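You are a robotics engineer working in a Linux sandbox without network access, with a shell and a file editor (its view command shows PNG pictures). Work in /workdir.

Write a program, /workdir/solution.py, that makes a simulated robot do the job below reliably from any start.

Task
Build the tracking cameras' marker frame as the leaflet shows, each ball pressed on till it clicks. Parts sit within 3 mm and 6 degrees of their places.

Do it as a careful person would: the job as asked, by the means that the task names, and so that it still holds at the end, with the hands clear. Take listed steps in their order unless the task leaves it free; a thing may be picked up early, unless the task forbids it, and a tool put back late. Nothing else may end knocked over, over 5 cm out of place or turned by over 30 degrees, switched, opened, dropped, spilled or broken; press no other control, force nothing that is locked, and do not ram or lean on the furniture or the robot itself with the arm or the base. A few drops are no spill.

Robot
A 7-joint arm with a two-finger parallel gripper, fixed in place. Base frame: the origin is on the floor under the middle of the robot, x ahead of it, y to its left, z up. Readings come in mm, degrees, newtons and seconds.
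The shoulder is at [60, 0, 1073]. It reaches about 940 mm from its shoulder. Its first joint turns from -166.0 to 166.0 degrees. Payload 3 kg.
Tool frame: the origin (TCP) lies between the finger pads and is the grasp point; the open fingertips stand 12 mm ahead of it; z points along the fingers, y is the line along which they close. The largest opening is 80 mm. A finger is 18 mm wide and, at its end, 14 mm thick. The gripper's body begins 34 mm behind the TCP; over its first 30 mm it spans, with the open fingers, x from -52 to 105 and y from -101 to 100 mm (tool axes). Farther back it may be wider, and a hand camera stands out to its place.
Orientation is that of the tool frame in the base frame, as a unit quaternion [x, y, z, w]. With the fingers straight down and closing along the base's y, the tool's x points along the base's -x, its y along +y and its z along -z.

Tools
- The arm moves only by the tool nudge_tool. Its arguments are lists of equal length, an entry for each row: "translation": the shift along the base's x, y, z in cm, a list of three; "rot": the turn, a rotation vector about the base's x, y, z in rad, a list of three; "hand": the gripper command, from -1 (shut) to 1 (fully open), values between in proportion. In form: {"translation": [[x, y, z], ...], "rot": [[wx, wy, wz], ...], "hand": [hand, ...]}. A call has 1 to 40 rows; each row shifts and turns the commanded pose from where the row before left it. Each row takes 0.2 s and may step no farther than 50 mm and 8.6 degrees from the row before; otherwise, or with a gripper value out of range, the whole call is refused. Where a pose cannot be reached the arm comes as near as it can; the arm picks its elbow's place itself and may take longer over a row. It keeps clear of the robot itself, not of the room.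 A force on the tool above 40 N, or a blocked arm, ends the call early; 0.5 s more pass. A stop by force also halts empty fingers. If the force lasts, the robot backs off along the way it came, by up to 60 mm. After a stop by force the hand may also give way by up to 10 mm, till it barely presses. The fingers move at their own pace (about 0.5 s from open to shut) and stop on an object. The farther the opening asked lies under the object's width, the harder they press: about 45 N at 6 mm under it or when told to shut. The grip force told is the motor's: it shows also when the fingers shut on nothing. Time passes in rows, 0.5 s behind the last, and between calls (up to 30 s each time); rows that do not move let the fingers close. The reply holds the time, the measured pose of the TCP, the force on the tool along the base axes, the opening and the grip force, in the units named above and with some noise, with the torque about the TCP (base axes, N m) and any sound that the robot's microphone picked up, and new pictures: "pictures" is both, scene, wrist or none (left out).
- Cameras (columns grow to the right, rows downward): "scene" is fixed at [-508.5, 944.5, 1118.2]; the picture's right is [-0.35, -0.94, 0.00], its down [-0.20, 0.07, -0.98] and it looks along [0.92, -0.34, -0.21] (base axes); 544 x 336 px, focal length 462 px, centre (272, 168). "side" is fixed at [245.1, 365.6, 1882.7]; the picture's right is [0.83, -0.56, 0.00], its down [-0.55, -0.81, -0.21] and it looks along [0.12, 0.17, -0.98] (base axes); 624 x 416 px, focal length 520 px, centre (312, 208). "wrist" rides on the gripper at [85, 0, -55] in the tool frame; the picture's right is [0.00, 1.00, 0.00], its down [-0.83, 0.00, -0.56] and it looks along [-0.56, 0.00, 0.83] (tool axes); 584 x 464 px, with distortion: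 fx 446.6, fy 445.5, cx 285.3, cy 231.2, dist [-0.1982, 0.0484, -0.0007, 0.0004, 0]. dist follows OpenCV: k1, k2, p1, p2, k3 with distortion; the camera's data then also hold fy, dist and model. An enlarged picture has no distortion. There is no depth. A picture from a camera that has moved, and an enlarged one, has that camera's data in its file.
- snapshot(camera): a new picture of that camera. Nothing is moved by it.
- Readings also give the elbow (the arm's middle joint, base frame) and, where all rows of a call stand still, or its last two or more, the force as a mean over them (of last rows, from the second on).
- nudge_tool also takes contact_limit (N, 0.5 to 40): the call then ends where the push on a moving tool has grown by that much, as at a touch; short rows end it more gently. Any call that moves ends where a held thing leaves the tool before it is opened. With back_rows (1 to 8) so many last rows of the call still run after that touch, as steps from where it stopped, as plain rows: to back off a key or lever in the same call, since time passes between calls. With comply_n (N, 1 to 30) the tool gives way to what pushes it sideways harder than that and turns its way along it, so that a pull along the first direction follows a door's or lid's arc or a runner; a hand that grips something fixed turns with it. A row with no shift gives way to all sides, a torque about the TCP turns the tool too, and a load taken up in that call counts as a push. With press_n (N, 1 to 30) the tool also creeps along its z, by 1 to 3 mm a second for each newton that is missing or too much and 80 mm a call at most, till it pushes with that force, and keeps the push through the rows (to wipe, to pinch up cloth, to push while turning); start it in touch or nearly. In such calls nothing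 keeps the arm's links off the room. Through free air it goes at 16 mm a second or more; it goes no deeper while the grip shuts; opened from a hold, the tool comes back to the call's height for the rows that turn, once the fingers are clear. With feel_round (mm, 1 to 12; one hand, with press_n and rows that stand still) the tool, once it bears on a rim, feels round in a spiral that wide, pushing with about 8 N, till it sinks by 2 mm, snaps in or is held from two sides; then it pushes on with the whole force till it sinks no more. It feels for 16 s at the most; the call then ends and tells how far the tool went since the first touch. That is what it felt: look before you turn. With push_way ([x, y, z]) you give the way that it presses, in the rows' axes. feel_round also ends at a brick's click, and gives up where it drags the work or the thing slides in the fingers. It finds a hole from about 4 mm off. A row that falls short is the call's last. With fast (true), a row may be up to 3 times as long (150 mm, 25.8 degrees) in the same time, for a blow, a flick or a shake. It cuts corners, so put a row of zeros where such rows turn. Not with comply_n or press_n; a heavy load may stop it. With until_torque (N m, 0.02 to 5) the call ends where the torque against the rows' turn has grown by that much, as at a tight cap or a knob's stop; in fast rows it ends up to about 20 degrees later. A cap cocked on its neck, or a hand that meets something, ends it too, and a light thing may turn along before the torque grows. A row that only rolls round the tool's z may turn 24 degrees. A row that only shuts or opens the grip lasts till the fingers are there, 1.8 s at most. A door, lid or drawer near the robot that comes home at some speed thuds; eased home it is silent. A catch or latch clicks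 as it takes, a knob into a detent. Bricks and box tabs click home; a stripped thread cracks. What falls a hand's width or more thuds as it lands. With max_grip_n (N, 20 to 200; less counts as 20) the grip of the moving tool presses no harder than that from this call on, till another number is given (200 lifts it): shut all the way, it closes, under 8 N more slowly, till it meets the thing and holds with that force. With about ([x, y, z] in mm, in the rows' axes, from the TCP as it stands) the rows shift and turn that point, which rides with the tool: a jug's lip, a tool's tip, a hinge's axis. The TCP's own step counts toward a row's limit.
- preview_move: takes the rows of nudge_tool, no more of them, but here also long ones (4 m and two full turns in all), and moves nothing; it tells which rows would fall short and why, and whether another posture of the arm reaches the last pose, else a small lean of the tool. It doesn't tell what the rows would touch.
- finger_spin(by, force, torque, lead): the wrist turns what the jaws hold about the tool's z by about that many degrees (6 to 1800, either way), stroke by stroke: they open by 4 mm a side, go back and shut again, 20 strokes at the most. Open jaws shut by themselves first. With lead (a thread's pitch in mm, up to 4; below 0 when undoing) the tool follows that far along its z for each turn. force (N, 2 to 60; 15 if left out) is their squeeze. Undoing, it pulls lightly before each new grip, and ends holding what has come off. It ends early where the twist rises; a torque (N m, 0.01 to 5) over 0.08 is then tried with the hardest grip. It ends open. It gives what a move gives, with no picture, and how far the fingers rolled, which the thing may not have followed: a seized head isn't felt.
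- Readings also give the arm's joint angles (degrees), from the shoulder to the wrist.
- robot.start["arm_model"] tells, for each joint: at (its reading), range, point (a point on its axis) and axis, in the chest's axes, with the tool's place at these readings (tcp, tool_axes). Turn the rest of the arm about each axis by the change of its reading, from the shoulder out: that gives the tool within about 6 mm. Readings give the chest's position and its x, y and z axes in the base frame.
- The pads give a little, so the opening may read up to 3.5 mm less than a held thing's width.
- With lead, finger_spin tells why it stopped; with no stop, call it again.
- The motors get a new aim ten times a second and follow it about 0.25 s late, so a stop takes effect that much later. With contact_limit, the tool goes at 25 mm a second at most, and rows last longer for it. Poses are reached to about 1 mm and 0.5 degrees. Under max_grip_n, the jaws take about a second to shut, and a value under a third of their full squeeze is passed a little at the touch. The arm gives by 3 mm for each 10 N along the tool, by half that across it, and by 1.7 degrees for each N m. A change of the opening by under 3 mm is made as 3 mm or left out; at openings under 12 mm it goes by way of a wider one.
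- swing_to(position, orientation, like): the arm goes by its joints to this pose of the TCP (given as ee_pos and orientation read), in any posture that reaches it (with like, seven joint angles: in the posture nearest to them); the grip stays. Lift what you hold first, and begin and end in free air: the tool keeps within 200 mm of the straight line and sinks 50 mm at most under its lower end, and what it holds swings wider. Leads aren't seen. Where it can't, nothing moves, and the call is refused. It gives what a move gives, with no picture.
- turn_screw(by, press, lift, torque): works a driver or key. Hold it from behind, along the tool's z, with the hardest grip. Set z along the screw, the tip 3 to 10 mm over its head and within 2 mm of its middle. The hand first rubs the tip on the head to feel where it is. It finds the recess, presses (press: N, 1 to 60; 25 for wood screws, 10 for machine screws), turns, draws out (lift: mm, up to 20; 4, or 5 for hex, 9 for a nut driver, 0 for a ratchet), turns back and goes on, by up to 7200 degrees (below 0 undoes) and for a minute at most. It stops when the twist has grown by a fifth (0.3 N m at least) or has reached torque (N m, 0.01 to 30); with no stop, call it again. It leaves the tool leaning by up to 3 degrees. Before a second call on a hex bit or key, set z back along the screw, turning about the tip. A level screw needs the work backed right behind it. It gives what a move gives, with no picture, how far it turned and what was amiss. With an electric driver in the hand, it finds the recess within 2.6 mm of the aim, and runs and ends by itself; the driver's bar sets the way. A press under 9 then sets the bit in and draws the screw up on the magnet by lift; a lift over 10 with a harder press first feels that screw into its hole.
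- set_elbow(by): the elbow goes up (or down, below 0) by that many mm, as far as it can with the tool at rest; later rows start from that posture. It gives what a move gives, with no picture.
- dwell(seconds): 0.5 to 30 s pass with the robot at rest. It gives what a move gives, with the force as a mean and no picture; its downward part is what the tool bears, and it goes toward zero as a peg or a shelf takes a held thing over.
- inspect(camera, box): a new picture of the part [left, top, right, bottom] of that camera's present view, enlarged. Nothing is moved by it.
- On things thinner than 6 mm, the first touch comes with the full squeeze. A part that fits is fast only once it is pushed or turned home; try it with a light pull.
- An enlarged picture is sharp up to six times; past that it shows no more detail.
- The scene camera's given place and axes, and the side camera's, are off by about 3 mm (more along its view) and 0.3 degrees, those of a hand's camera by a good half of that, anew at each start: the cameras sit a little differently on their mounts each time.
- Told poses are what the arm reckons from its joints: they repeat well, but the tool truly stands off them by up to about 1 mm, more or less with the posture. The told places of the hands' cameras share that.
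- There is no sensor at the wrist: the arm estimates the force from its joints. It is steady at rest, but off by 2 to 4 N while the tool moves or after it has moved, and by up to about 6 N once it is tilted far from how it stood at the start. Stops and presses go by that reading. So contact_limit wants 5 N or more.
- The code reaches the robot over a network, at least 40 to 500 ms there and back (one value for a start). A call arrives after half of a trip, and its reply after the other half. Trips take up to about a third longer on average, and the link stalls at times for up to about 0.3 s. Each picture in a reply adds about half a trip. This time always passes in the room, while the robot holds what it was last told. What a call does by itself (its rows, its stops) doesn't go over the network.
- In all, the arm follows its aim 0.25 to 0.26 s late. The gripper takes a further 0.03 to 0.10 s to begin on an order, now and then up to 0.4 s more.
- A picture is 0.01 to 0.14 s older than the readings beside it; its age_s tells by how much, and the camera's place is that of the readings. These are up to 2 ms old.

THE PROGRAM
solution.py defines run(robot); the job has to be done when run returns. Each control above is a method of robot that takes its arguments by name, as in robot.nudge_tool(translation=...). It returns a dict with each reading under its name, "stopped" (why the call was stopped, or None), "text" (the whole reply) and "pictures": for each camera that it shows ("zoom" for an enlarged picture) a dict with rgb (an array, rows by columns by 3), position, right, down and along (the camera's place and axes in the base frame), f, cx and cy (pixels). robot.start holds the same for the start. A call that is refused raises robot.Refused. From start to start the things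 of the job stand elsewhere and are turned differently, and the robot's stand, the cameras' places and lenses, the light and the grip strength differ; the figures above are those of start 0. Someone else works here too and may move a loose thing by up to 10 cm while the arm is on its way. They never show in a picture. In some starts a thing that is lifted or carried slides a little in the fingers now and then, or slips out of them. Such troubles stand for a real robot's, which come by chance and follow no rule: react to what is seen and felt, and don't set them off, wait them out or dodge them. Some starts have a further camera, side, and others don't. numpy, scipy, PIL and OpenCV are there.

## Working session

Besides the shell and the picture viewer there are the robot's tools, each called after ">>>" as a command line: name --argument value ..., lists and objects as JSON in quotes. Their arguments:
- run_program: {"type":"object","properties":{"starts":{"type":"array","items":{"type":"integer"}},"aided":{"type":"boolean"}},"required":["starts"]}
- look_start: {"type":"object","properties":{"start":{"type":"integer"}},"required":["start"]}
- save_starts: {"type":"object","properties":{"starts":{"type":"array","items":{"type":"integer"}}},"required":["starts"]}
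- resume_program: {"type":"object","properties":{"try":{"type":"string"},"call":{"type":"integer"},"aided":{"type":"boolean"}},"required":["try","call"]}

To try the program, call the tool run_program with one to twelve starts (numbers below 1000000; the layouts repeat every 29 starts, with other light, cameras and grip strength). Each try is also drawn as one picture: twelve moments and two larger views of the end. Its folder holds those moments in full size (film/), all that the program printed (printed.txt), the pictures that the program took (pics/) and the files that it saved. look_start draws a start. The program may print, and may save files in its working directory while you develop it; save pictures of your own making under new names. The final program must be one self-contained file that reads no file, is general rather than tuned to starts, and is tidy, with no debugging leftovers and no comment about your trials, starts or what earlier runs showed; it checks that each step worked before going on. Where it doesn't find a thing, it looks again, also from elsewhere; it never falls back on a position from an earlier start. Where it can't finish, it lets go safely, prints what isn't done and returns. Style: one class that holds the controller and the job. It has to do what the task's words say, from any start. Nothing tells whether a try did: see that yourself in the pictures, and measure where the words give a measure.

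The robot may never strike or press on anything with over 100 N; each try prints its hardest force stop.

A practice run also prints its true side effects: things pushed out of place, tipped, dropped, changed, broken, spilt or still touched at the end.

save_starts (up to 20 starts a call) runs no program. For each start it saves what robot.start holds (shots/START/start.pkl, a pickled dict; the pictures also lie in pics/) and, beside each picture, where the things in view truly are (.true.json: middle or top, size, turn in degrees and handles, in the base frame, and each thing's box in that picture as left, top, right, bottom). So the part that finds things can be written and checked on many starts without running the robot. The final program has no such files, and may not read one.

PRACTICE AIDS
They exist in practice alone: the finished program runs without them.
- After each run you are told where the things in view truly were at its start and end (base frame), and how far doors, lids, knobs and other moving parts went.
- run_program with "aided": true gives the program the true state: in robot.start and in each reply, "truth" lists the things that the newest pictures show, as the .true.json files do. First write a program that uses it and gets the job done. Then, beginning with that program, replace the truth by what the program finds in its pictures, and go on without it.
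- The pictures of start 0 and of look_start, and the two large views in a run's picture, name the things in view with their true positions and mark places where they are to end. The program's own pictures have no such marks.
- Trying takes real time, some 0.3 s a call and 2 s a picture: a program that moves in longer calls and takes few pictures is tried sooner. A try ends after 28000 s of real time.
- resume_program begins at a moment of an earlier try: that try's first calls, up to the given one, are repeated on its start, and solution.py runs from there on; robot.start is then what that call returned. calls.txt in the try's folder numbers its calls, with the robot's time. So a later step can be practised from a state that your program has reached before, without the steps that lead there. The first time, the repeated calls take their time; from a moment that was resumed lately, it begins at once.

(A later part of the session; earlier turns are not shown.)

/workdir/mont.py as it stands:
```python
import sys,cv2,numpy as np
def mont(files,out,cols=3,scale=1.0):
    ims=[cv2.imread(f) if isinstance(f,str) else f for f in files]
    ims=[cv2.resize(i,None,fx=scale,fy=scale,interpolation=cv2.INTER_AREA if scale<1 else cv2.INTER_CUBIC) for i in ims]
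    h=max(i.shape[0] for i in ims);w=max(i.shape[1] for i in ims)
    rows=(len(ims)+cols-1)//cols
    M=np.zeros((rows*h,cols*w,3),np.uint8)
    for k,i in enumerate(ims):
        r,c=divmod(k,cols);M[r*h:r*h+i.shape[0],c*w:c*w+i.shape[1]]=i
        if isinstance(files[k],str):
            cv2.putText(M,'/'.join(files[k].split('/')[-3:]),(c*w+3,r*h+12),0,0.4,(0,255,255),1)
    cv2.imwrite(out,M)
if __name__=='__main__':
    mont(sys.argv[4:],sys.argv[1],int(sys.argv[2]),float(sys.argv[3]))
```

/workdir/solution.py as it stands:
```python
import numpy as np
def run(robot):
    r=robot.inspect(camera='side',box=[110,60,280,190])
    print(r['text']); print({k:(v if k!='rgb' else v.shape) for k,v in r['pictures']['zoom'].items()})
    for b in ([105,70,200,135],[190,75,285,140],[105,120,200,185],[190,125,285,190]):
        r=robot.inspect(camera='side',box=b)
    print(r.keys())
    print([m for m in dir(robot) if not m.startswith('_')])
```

View /workdir/tmp/a.png

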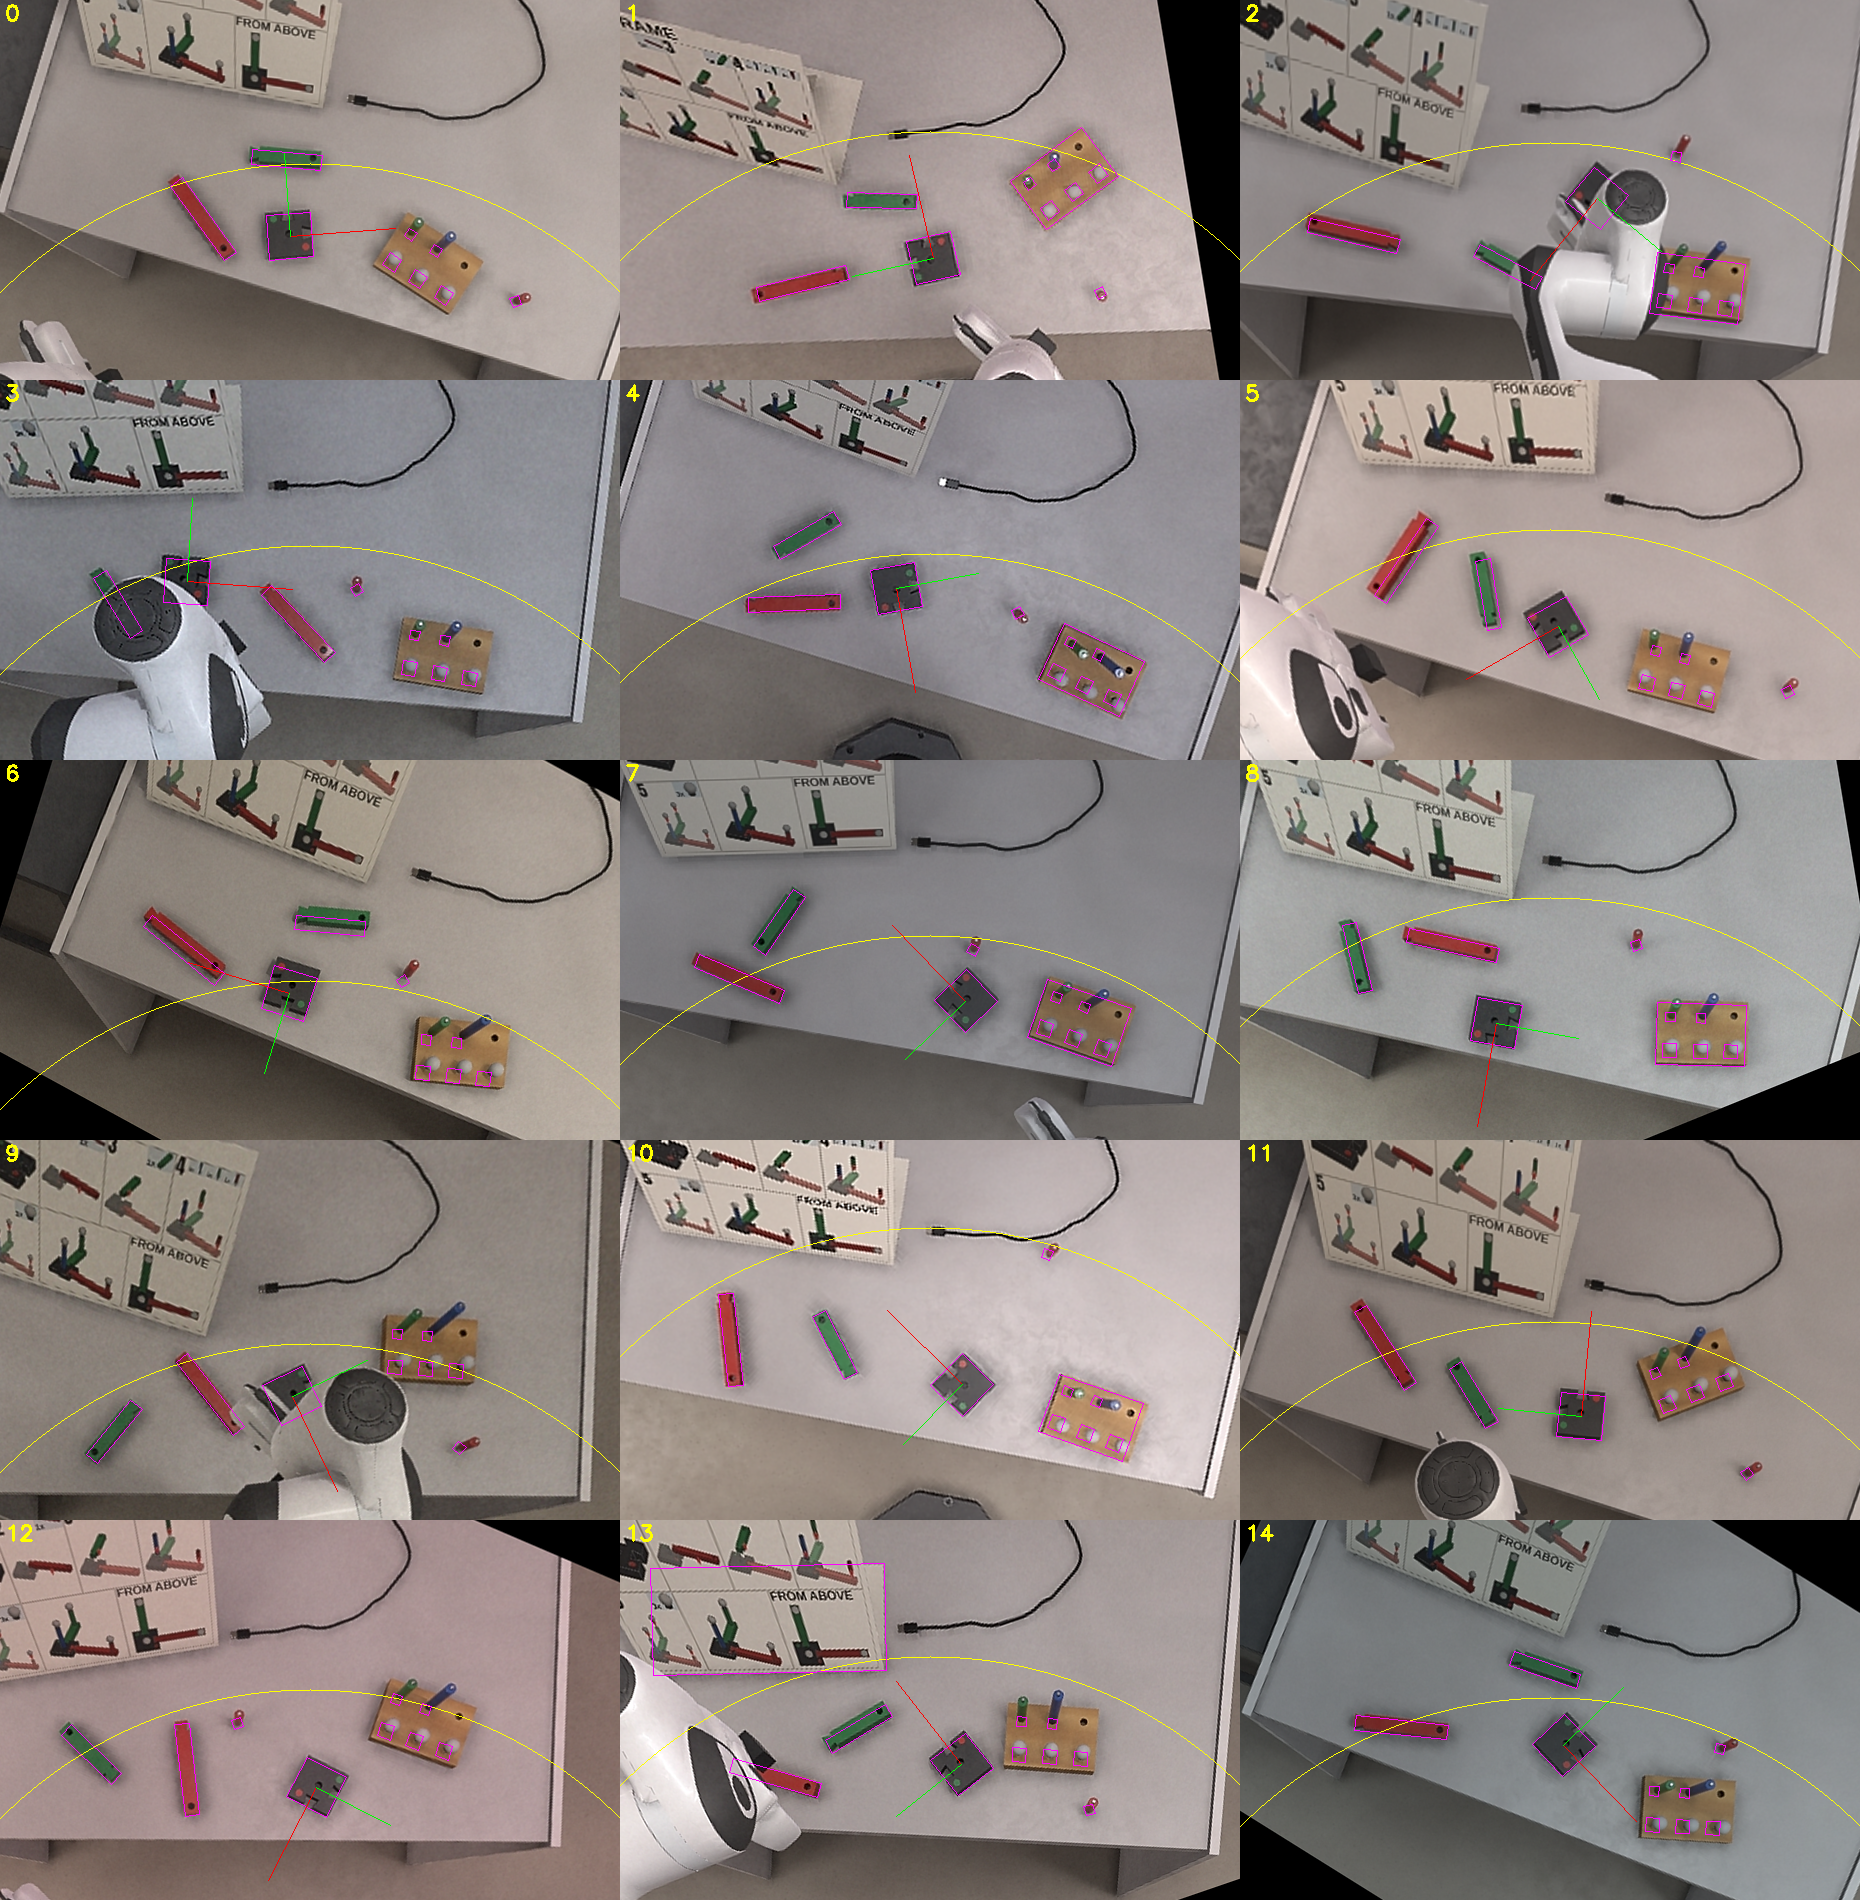

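View /workdir/tmp/b.png

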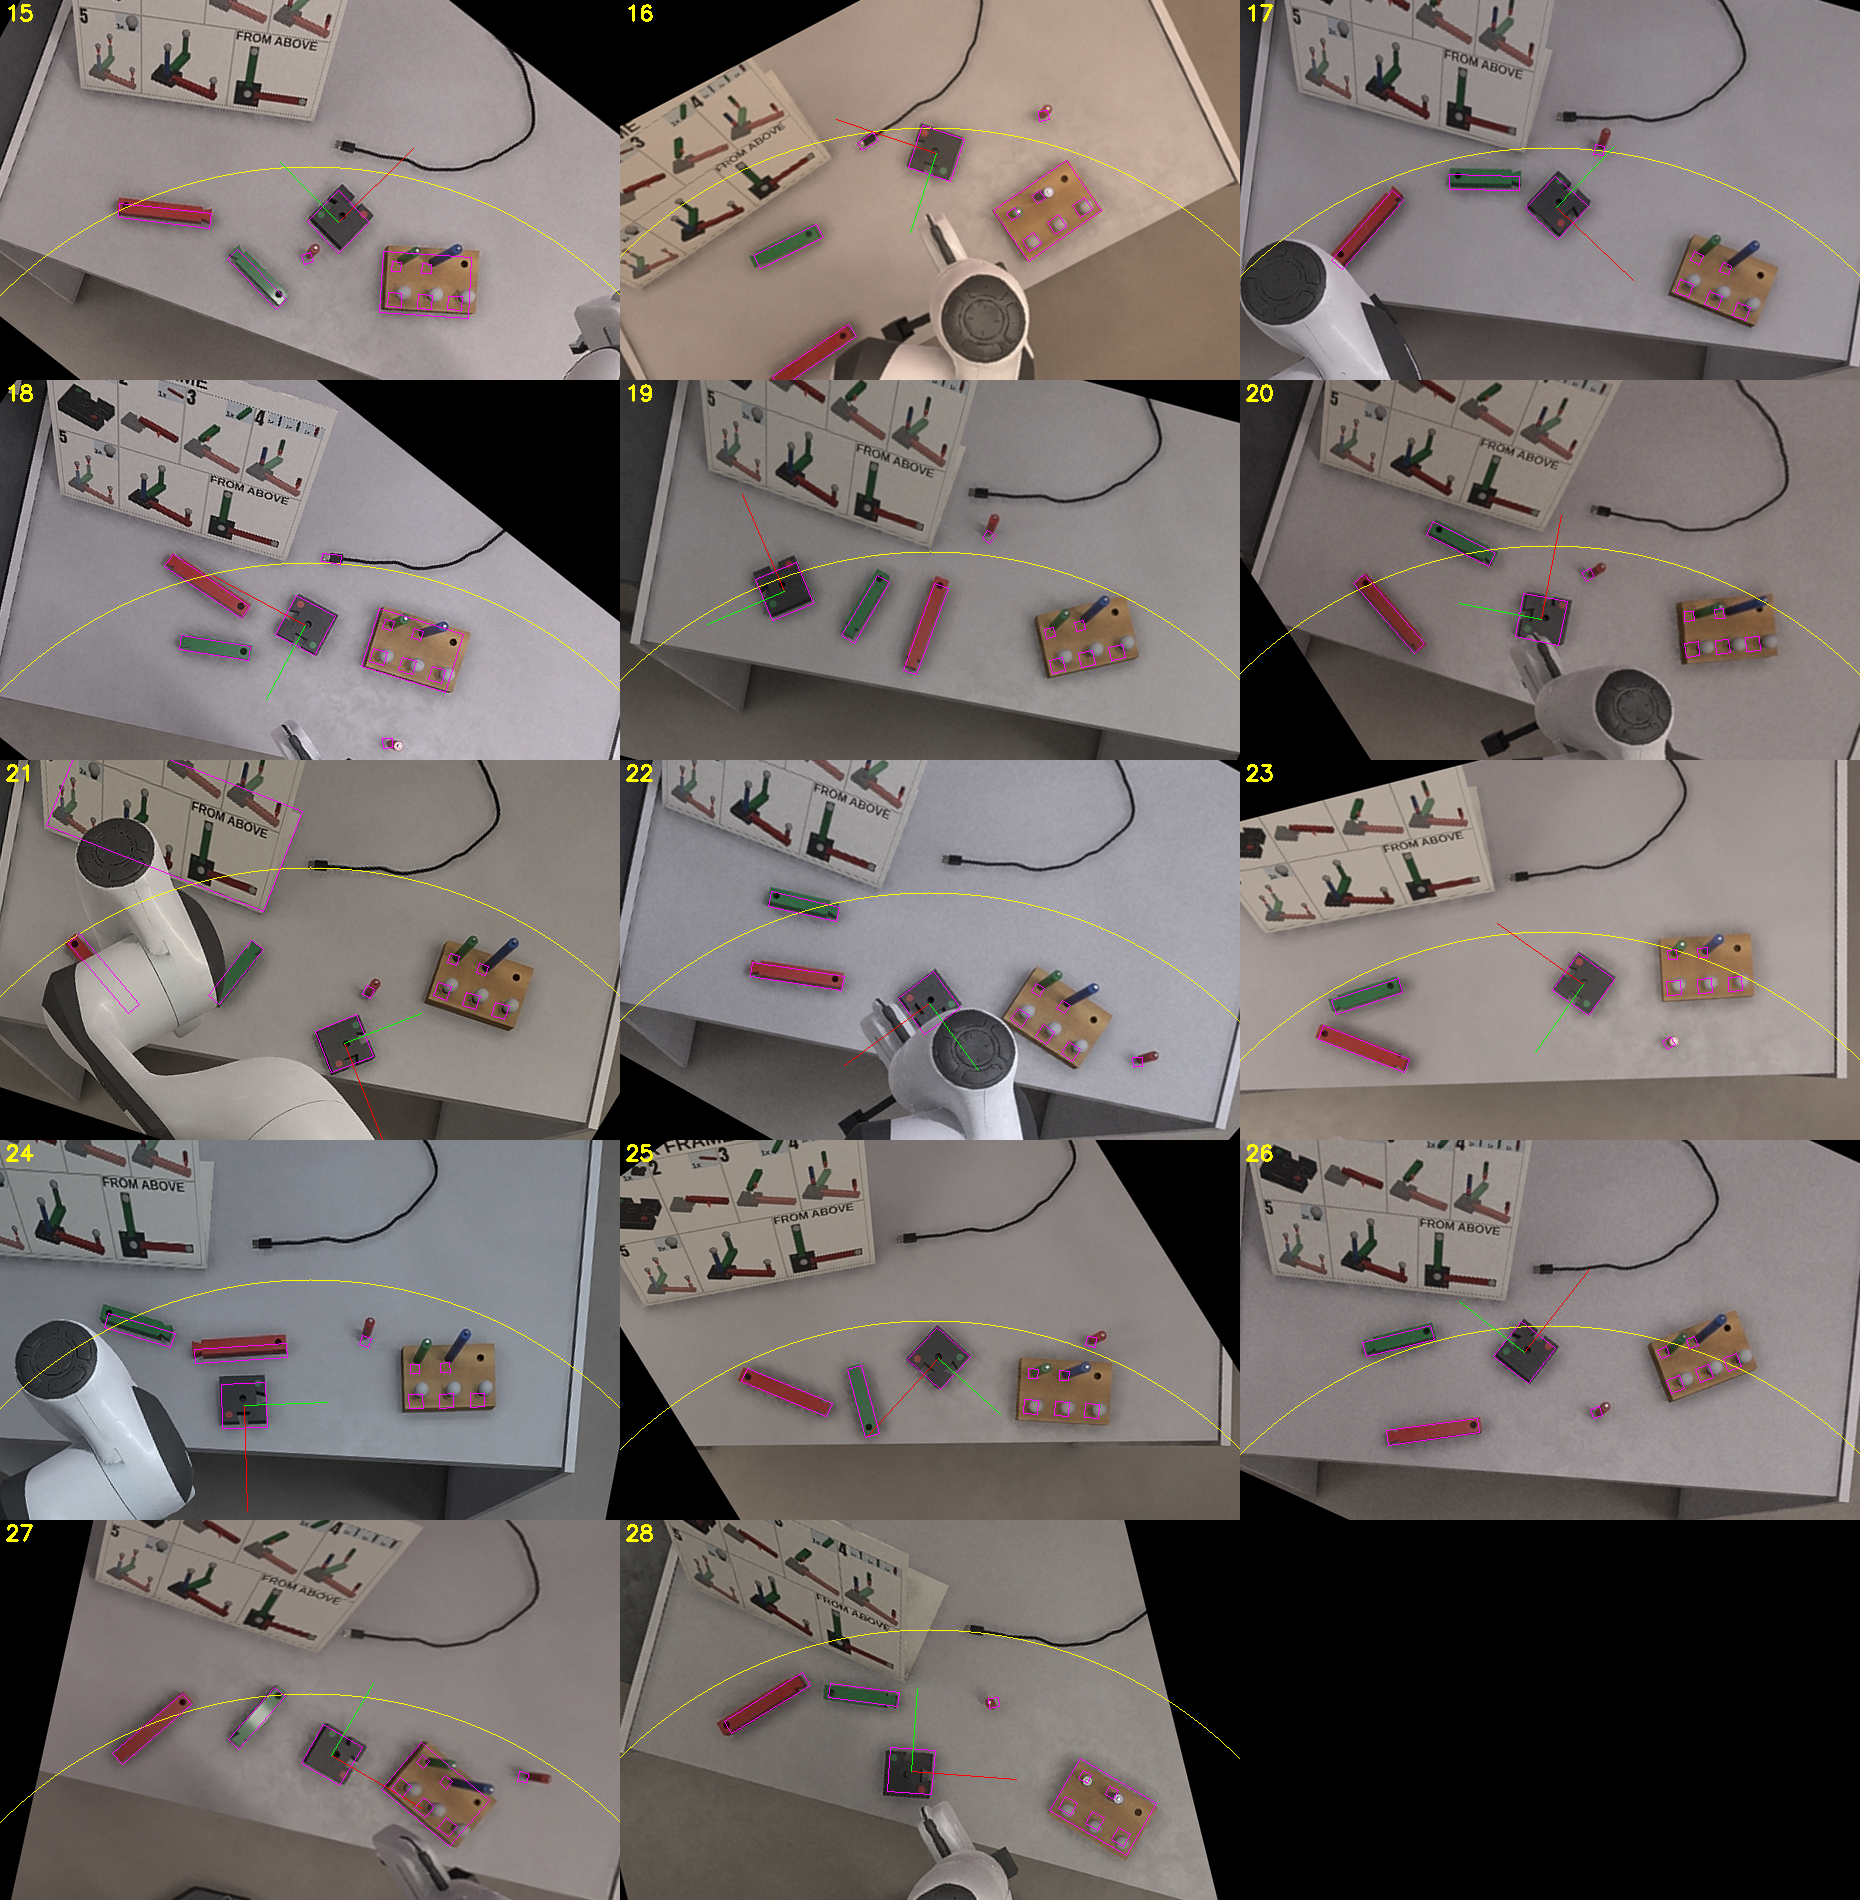

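```bash
cd /workdir; mkdir -p dev; cat > dev/lib0.py <<'E'
import numpy as np, cv2, pickle
from scipy.spatial.transform import Rotation as Rot
np.set_printoptions(precision=2,suppress=True,linewidth=160)
def down(yaw,tilt=0):
    a=np.radians(yaw);x=np.array([np.cos(a),np.sin(a),0]);z=np.array([0,0,-1.]);y=np.cross(z,x)
    return np.column_stack([x,y,z])@Rot.from_euler('y',tilt,degrees=True).as_matrix()
class X:
    def __init__(s,robot):
        s.r=robot;s.last=robot.start;s.hand=1.0;s.T={}
        s.p=np.array(s.last['ee_pos']);s.R=Rot.from_quat(s.last['orientation']).as_matrix()
        s.truth=s.last.get('truth')
    def thing(s,name,k=0):
        return [t for t in s.truth if t['name']==name][k]
    def show(s,tag):
        l=s.last;R=Rot.from_quat(l['orientation']).as_matrix()
        print(tag,'t',l['time'],'err',np.array(l['ee_pos'])-s.p,np.degrees(Rot.from_matrix(R@s.R.T).as_rotvec()),'pos',l['ee_pos'],'F',l['contact_force'],'w',l['grip_width'],l['finger_force'],'q',l['joint angles'],l['stopped'],[k for k in l if k not in s.r.start])
    def go(s,p=None,R=None,hand=None,step=40,still=1,tag='go',**kw):
        p=s.p if p is None else np.array(p,float);R=s.R if R is None else R
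        if hand is not None:s.hand=hand
        rv=Rot.from_matrix(R@s.R.T).as_rotvec();d=p-s.p
        n=int(max(np.ceil(np.linalg.norm(d)/step),np.ceil(np.linalg.norm(rv)/0.14),1))
        kw.setdefault('pictures','none')
        s.last=s.r.nudge_tool(translation=[list(d/n/10)]*n+[[0,0,0]]*still,rot=[list(rv/n)]*n+[[0,0,0]]*still,hand=[s.hand]*(n+still),**kw)
        s.p=p;s.R=R;s.show(tag);return s.last
    def sync(s):
        s.p=np.array(s.last['ee_pos']);s.R=Rot.from_quat(s.last['orientation']).as_matrix()
    def snap(s):
        r=s.r.snapshot(camera='wrist');s.pic=r['pictures']['wrist'];return s.pic
    def zoom(s,P,half,cam='wrist'):
        c=s.pic if cam=='wrist' else s.r.start['pictures'][cam]
        d=np.array(P)-c['position'];z=d@c['along'];x=d@c['right']/z;y=d@c['down']/z
        k=1
        if 'dist' in c: r2=x*x+y*y;k=1+c['dist'][0]*r2+c['dist'][1]*r2*r2
        u=x*k*c['f']+c['cx'];v=y*k*c['f']+c['cy'];h=half/z*c['f']
        H,W=c['rgb'].shape[:2]
        box=[int(max(0,u-h*1.25)),int(max(0,v-h)),int(min(W,u+h*1.25)),int(min(H,v+h))]
        r=s.r.inspect(camera=cam,box=box);z=r['pictures']['zoom'];print('zoom',box,{k:v for k,v in z.items() if k!='rgb'});return z
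E
cat > dev/e1.py <<'E'
def run(robot):
    x=X(robot)
    b=x.thing('corner block');c=np.array(b['centre'])
    # camera straight above, tool tilted
    def over(P,dist,yaw,tilt=34):
        R=down(yaw,tilt);along=R@np.array([-0.56,0,0.83]);cam=np.array(P)-along*dist
        x.go(cam-R@np.array([85,0,-55]),R,still=2);x.snap()
    x.go(x.p+[0,0,30])
    over(c+[0,0,10],220,b['yaw']+90);x.zoom(c+[0,0,10],50)
    over(c+[0,0,10],180,b['yaw']+180-20,0);x.zoom(c+[0,0,10],55)
    g=x.thing('green arm');c=np.array(g['centre'])
    x.go(x.p+[0,0,100])
    over(c+[0,0,10],240,g['yaw']+270);x.zoom(c+[0,0,10],58)
    g=x.thing('red post');c=np.array(g['centre'])
    x.go(x.p+[0,0,100])
    over(c,220,200,-20);x.zoom(c,40)
    x.go(x.p+[0,0,100])
    g=x.thing('marker ball',1);c=np.array(g['centre'])
    over(c,260,200,-25);x.zoom(c,30)
    x.go(x.p+[0,0,150],down(200))
    x.go(hand=0,still=4);x.snap()
    x.go(hand=-1,still=4);x.snap()
    print(x.last['text'])
E
cat dev/lib0.py dev/e1.py > solution.py
```

```text
(no output)
```

>>> run_program --starts '[28]' --aided true

```text
start 28: the program ran to its end; ended at 28 s after 24 calls; force stops 0; side effects: none; picture: runs/004_start28/film.png
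truly, at the start (base frame, mm): corner block middle [295.0, 480.0, 784.0], turned -34.0 degrees; red arm middle [130.0, 715.0, 784.0], turned -178.0 degrees; green arm middle [289.0, 641.0, 784.0], turned 143.0 degrees; green post middle [562.0, 316.0, 823.0], turned -60.0 degrees; blue post middle [589.0, 268.0, 838.0], turned -60.0 degrees; red post middle [485.0, 513.0, 805.0], turned -112.0 degrees; marker ball middle [564.0, 191.0, 811.0], turned -60.0 degrees; marker ball middle [537.0, 238.0, 811.0], turned -60.0 degrees; marker ball middle [509.0, 286.0, 811.0], turned -60.0 degrees; marker holder middle [563.0, 253.0, 788.0], turned -60.0 degrees
truly, at the end (base frame, mm): corner block middle [319.0, 427.0, 784.0], turned -35.0 degrees; red arm middle [130.0, 715.0, 784.0], turned -178.0 degrees; green arm middle [289.0, 641.0, 784.0], turned 143.0 degrees; green post middle [562.0, 316.0, 823.0], turned -60.0 degrees; blue post middle [589.0, 268.0, 838.0], turned -60.0 degrees; red post middle [485.0, 513.0, 805.0], turned -112.0 degrees; marker ball middle [564.0, 191.0, 811.0], turned -60.0 degrees; marker ball middle [537.0, 238.0, 811.0], turned -60.0 degrees; marker ball middle [509.0, 286.0, 811.0], turned -60.0 degrees; marker holder middle [563.0, 253.0, 788.0], turned -60.0 degrees
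 err [ -6.42 -21.41 -77.97] [ 15.49  -1.67 -29.33] pos [258.7, 587.9, 963.2] F [0.2, 0.1, -1.0] w 80.0 0.1 q [120.1, 38.6, -42.9, 99.0, 152.0, -24.4, 93.7] None ["joints allow a turn about the tool's z of"]
go t 18.0 err [ -7.46 -21.3  -78.44] [ 13.03  19.08 -23.58] pos [402.8, 464.5, 833.4] F [-0.3, 0.6, 0.1] w 80.0 0.0 q [106.9, 39.3, -51.2, 124.3, 73.2, 33.0, 8.5] None ['mean force', "joints allow a turn about the tool's z of"]
zoom [273, 312, 530, 464] {'position': array([314. , 460.8, 883.1]), 'right': array([0.11, 0.96, 0.26]), 'down': array([ 0.78, -0.25,  0.58]), 'along': array([ 0.62,  0.14, -0.77]), 'f': 895.3, 'cx': 26.1, 'cy': -98.4, 'age_s': 0.033}
go t 19.6 err [ -7.36 -21.8  -79.04] [ 13.05  19.08 -23.7 ] pos [402.9, 464.0, 932.8] F [-0.2, 1.1, 0.2] w 80.0 0.0 q [119.4, 28.9, -67.0, 127.3, 55.8, 37.7, 20.7] None ["joints allow a turn about the tool's z of"]
go t 22.2 err [ -7.83 -21.47 -78.92] [ 15.16  19.65 -21.91] pos [413.7, 174.5, 852.2] F [-0.4, -0.5, -0.5] w 80.0 0.0 q [105.4, 7.7, -71.1, 157.0, 79.8, 15.8, -35.2] None ['mean force', "joints allow a turn about the tool's z of"]
zoom [321, 337, 475, 460] {'position': array([321.5, 169.7, 894.5]), 'right': array([0.08, 0.95, 0.3 ]), 'down': array([ 0.73, -0.27,  0.63]), 'along': array([ 0.68,  0.17, -0.71]), 'f': 1416.3, 'cx': -97.1, 'cy': -340.9, 'age_s': 0.026}
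go t 24.5 err [ -7.93 -21.87 -78.42] [  4.61  16.03 -28.95] pos [413.6, 174.1, 1002.7] F [-1.2, -0.3, -1.0] w 80.0 0.1 q [61.2, -20.3, -39.4, 145.4, 0.9, 60.0, 33.2] None ["joints allow a turn about the tool's z of"]
go t 26.3 err [ -7.93 -21.67 -78.42] [  4.72  16.05 -28.83] pos [413.6, 174.3, 1002.7] F [-1.2, -0.4, -1.0] w 39.9 0.0 q [61.3, -20.3, -39.5, 145.4, 1.0, 60.1, 33.1] None ['mean force', "joints allow a turn about the tool's z of"]
go t 28.2 err [ -7.93 -21.67 -78.42] [  4.72  16.05 -28.83] pos [413.6, 174.3, 1002.7] F [-1.1, -0.4, -1.0] w 0.0 20.9 q [61.3, -20.3, -39.5, 145.4, 1.0, 60.1, 33.1] None ['mean force', "joints allow a turn about the tool's z of"]
time: 28.2
ee_pos: [413.6, 174.3, 1002.7]
orientation: [0.078, 0.987, 0.064, -0.129]
contact_force: [-1.1, -0.4, -1.0]
mean force: [-1.08, -0.33, -0.96]
wrist_torque: [0.0, 0.06, -0.01]
grip_width: 0.0
finger_force: 20.9
joint angles: [61.3, -20.3, -39.5, 145.4, 1.0, 60.1, 33.1]
elbow: [81.9, -69.0, 1392.1]
joints allow a turn about the tool's z of: [90.0, -290.0]
chest position: [-0.0, 0.1, 1073.0]
chest axes: [[1.0, 0.0, 0.0], [0.0, 1.0, 0.0], [0.0, 0.0, 1.0]]
```

```bash
cd /workdir; head -12 runs/004_start28/printed.txt | cut -c1-420; python3 mont.py tmp/a.png 4 0.8 $(ls runs/004_start28/pics/*.png | tail -n +4)
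```

```text
go t 1.0 err [ 0.1 -0.5  0.3] [0. 0. 0.] pos [367.7, 294.5, 1118.3] F [0.6, -0.7, -0.2] w 80.0 0.1 q [42.4, -23.2, 1.2, 135.7, 0.5, 67.5, 43.3] None ["joints allow a turn about the tool's z of"]
go t 5.2 err [ 0.49 -1.    0.55] [-0.11 -0.02 -0.16] pos [273.3, 446.1, 921.7] F [-0.4, -0.2, -1.7] w 80.0 0.1 q [15.9, 17.9, 65.0, 145.3, 75.0, -27.8, 117.9] None ['mean force', "joints allow a turn about the tool's z of"]
zoom [156, 127, 408, 329] {'position': array([ 295.8,  479.4, 1015.4]), 'right': array([ 0.83, -0.56,  0.  ]), 'down': array([-0.56, -0.83,  0.01]), 'along': array([-0.  , -0.01, -1.  ]), 'f': 990.6, 'cx': 299.8, 'cy': 238.2, 'age_s': 0.033}
go t 7.7 err [ -6.01 -20.68  12.3 ] [ 15.8    0.04 -28.62] pos [279.7, 472.1, 900.7] F [0.1, 0.1, 0.3] w 80.0 0.0 q [43.8, 27.7, 26.0, 107.3, 163.1, -32.9, -18.5] None ['out of reach, approached as far as the arm can', "joints allow a turn about the tool's z of"]
zoom [138, 97, 456, 351] {'position': array([264.9, 539.3, 975.5]), 'right': array([0.99, 0.11, 0.1 ]), 'down': array([ 0.07, -0.94,  0.33]), 'along': array([ 0.13, -0.32, -0.94]), 'f': 773.0, 'cx': 269.8, 'cy': 244.2, 'age_s': 0.04}
go t 8.7 err [ -6.01 -21.78 -78.9 ] [ 16.85   0.03 -28.74] pos [279.7, 471.0, 909.5] F [1.5, -1.2, -0.2] w 80.0 0.0 q [42.5, 26.2, 27.0, 108.2, 163.8, -32.5, -19.2] None ['out of reach, approached as far as the arm can', "joints allow a turn about the tool's z of"]
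go t 11.6 err [ -6.92 -21.21 -78.17] [ 15.49  -1.72 -29.2 ] pos [258.2, 588.1, 863.0] F [0.7, -1.1, -1.5] w 80.0 0.0 q [122.5, 52.1, -45.1, 99.5, 157.0, -15.3, 99.4] None ['mean force', "joints allow a turn about the tool's z of"]
zoom [46, 95, 413, 388] {'position': array([285.6, 579.5, 960.8]), 'right': array([ 0.41, -0.89, -0.19]), 'down': array([-0.91, -0.38, -0.18]), 'along': array([ 0.09,  0.25, -0.96]), 'f': 643.8, 'cx': 384.8, 'cy': 213.4, 'age_s': 0.053}
go t 13.2 err [ -6.42 -21.41 -77.97] [ 15.49  -1.67 -29.33] pos [258.7, 587.9, 963.2] F [0.2, 0.1, -1.0] w 80.0 0.1 q [120.1, 38.6, -42.9, 99.0, 152.0, -24.4, 93.7] None ["joints allow a turn about the tool's z of"]
go t 18.0 err [ -7.46 -21.3  -78.44] [ 13.03  19.08 -23.58] pos [402.8, 464.5, 833.4] F [-0.3, 0.6, 0.1] w 80.0 0.0 q [106.9, 39.3, -51.2, 124.3, 73.2, 33.0, 8.5] None ['mean force', "joints allow a turn about the tool's z of"]
zoom [273, 312, 530, 464] {'position': array([314. , 460.8, 883.1]), 'right': array([0.11, 0.96, 0.26]), 'down': array([ 0.78, -0.25,  0.58]), 'along': array([ 0.62,  0.14, -0.77]), 'f': 895.3, 'cx': 26.1, 'cy': -98.4, 'age_s': 0.033}
go t 19.6 err [ -7.36 -21.8  -79.04] [ 13.05  19.08 -23.7 ] pos [402.9, 464.0, 932.8] F [-0.2, 1.1, 0.2] w 80.0 0.0 q [119.4, 28.9, -67.0, 127.3, 55.8, 37.7, 20.7] None ["joints allow a turn about the tool's z of"]
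```

View /workdir/tmp/a.png

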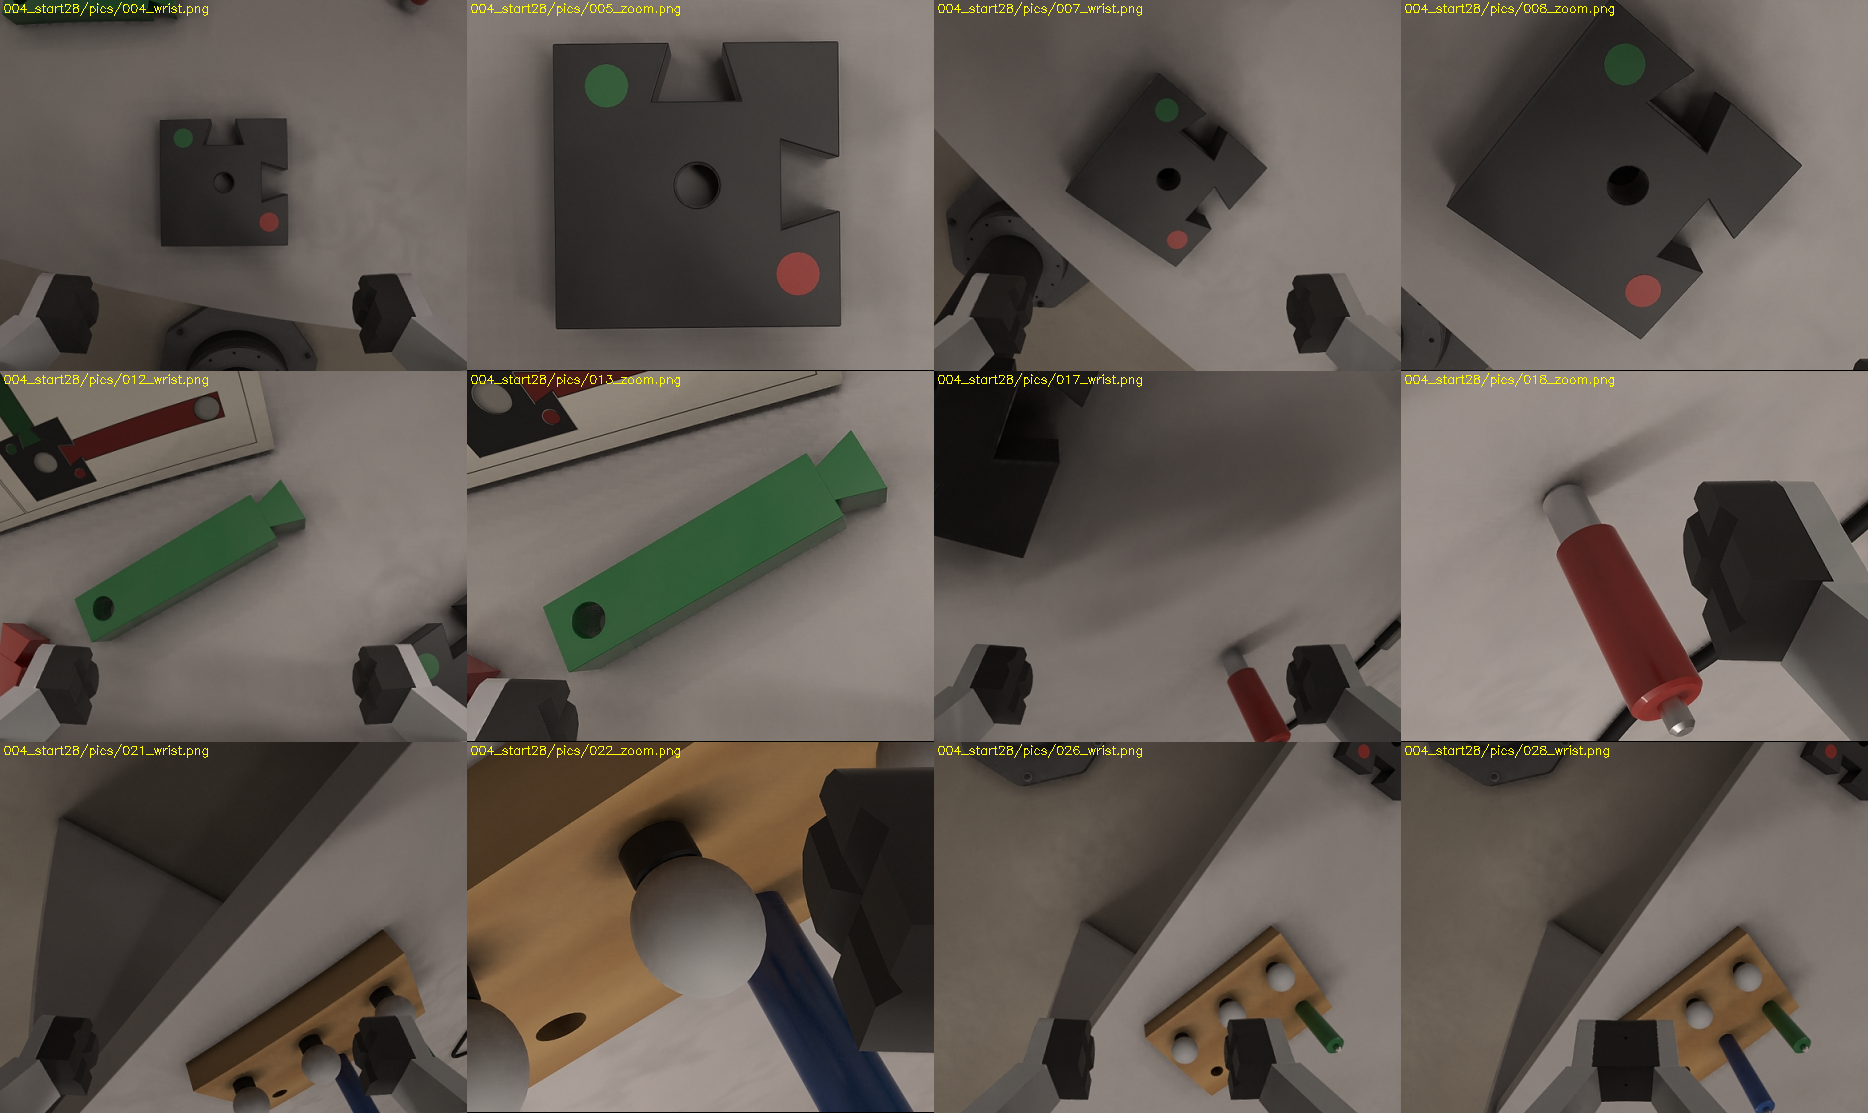

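```bash
cd /workdir; cat > dev/e2.py <<'E'
def run(robot):
    x=X(robot)
    az=np.degrees(np.arctan2(x.p[1],x.p[0]-60))
    u=np.array([np.cos(np.radians(az)),np.sin(np.radians(az)),0]);S=np.array([60,0,0])
    x.go(S+u*560+[0,0,1000])
    y=180
    for y in np.arange(az+180,az+385,20): x.go(R=down(y),tag=f'yaw {y-az:.0f}')
    for y in np.arange(az+360,az+65,-30): x.go(R=down(y),tag=f'yaw {y-az:.0f}')
    for y in (az+150,az+220): x.go(R=down(y),tag=f'yaw {y-az:.0f}')
    for k in range(3): x.go(still=1,tag='zero')
    for k in range(6): x.go(x.p+[0.3,0,0],still=0,tag='small')
    for k in range(6): x.go(x.p+[-0.3,0,0],still=0,tag='small')
    for k in range(3): x.go(x.p+[0,0,-5],still=0,tag='down')
    x.go(x.p+[0,0,-45],still=0,tag='down',step=50)
    x.go(still=0,tag='zero')
    for yaw,tilt,r,z in((220,0,790,790),(220,0,800,790),(220,0,810,790),(350,30,880,800),(350,30,895,800),(350,-30,880,800),(350,40,900,800)):
        p=S+u*r+[0,0,z];R=down(az+yaw,tilt);rv=Rot.from_matrix(R@x.R.T).as_rotvec()
        print(yaw,tilt,r,robot.preview_move(translation=[list((p-x.p)/10)],rot=[list(rv)],hand=[1]))
    x.snap()
    for b in ([0,330,150,464],[430,330,584,464]): robot.inspect(camera='wrist',box=b)
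    x.go(hand=-0.5,still=4);x.snap()
    robot.inspect(camera='wrist',box=[180,320,390,464])
    x.go(hand=-1,still=4);x.snap()
    robot.inspect(camera='wrist',box=[200,320,370,464])
    for cam in ('scene','side'):
        x.zoom(x.p+[0,0,60],130,cam)
        try:x.zoom(x.p+[0,0,10],50,cam)
        except Exception as e: print(e)
E
cat dev/lib0.py dev/e2.py > solution.py
```

```text
(no output)
```

>>> run_program --starts '[24]' --aided true

```text
start 24: the program ran to its end; ended at 66 s after 64 calls; force stops 0; side effects: none; picture: runs/005_start24/film.png
truly, at the start (base frame, mm): corner block middle [346.0, 497.0, 784.0], turned -130.0 degrees; red arm middle [404.0, 571.0, 784.0], turned -38.0 degrees; green arm middle [296.0, 723.0, 784.0], turned 121.0 degrees; green post middle [619.0, 341.0, 823.0], turned -40.0 degrees; blue post middle [661.0, 306.0, 838.0], turned -40.0 degrees; red post middle [586.0, 437.0, 805.0], turned 32.0 degrees; marker ball middle [665.0, 224.0, 811.0], turned -40.0 degrees; marker ball middle [623.0, 260.0, 811.0], turned -40.0 degrees; marker ball middle [581.0, 296.0, 811.0], turned -40.0 degrees
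truly, at the end (base frame, mm): corner block middle [346.0, 497.0, 784.0], turned -130.0 degrees; red arm middle [404.0, 571.0, 784.0], turned -38.0 degrees; green arm middle [296.0, 723.0, 784.0], turned 121.0 degrees; green post middle [619.0, 341.0, 823.0], turned -40.0 degrees; blue post middle [661.0, 306.0, 838.0], turned -40.0 degrees; red post middle [586.0, 437.0, 805.0], turned 32.0 degrees; marker ball middle [665.0, 224.0, 811.0], turned -40.0 degrees; marker ball middle [623.0, 260.0, 811.0], turned -40.0 degrees; marker ball middle [581.0, 296.0, 811.0], turned -40.0 degrees; leaflet middle [378.0, 932.0, 907.0], turned -46.0 degrees; charging plug middle [559.0, 683.0, 778.0], turned 141.0 degrees
 823.0], 'size': [17.0, 17.0, 87.0], 'yaw': -40.0, 'tilt': 0, 'foot_top_z': [780.0, 867.0]}, {'name': 'blue post', 'centre': [661.0, 306.0, 838.0], 'size': [17.0, 17.0, 117.0], 'yaw': -40.0, 'tilt': 0, 'foot_top_z': [780.0, 897.0]}, {'name': 'red post', 'centre': [586.0, 437.0, 805.0], 'size': [17.0, 17.0, 62.0], 'yaw': 32.0, 'tilt': 0, 'foot_top_z': [774.0, 836.0]}, {'name': 'marker ball', 'centre': [665.0, 224.0, 811.0], 'size': [25.0, 25.0, 30.0], 'yaw': -40.0, 'tilt': 0, 'foot_top_z': [796.0, 826.0]}, {'name': 'marker ball', 'centre': [623.0, 260.0, 811.0], 'size': [25.0, 25.0, 30.0], 'yaw': -40.0, 'tilt': 0, 'foot_top_z': [796.0, 826.0]}, {'name': 'marker ball', 'centre': [581.0, 296.0, 811.0], 'size': [25.0, 25.0, 30.0], 'yaw': -40.0, 'tilt': 0, 'foot_top_z': [796.0, 826.0]}, {'name': 'leaflet', 'centre': [378.0, 932.0, 907.0], 'size': [420.0, 193.0, 265.0], 'yaw': -46.0, 'tilt': 0, 'foot_top_z': [774.0, 1039.0]}, {'name': 'charging plug', 'centre': [559.0, 683.0, 778.0], 'size': [35.0, 16.0, 8.0], 'yaw': 141.0, 'tilt': 1, 'foot_top_z': [774.0, 782.0]}],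 'pictures': {}}
go t 62.6 err [ 0.23 -0.41 -0.9 ] [ 0.    0.   -0.04] pos [165.0, 549.7, 939.1] F [0.6, 0.0, 0.9] w 19.6 0.1 q [69.0, 12.1, 10.3, 124.1, -3.1, 44.0, -37.8] None ['mean force', "joints allow a turn about the tool's z of"]
go t 65.0 err [ 0.23 -0.41 -0.9 ] [ 0.    0.   -0.04] pos [165.0, 549.7, 939.1] F [0.6, 0.0, 0.8] w 0.0 26.4 q [69.0, 12.1, 10.3, 124.1, -3.1, 44.0, -37.8] None ['mean force', "joints allow a turn about the tool's z of"]
zoom [87, 63, 233, 180] {'position': array([ 513.2, -444.7, 1117. ]), 'right': array([0.99, 0.1 , 0.  ]), 'down': array([ 0.02, -0.21, -0.98]), 'along': array([-0.1 ,  0.97, -0.21]), 'f': 1325.6, 'cx': 593.6, 'cy': 301.5, 'age_s': 0.094}
zoom [133, 121, 189, 166] {'position': array([ 513.2, -444.7, 1117. ]), 'right': array([0.99, 0.1 , 0.  ]), 'down': array([ 0.02, -0.21, -0.98]), 'along': array([-0.1 ,  0.97, -0.21]), 'f': 3446.4, 'cx': 1100.8, 'cy': 350.9, 'age_s': 0.114}
zoom [73, 162, 273, 322] {'position': array([ 142.6,  177.6, 1851.2]), 'right': array([ 0.76, -0.65,  0.  ]), 'down': array([-0.6 , -0.7 , -0.39]), 'along': array([ 0.25,  0.3 , -0.92]), 'f': 1439.6, 'cx': 673.4, 'cy': 119.6, 'age_s': 0.097}
zoom [144, 222, 217, 281] {'position': array([ 142.6,  177.6, 1851.2]), 'right': array([ 0.76, -0.65,  0.  ]), 'down': array([-0.6 , -0.7 , -0.39]), 'along': array([ 0.25,  0.3 , -0.92]), 'f': 3904.0, 'cx': 1239.2, 'cy': -98.7, 'age_s': 0.094}
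```

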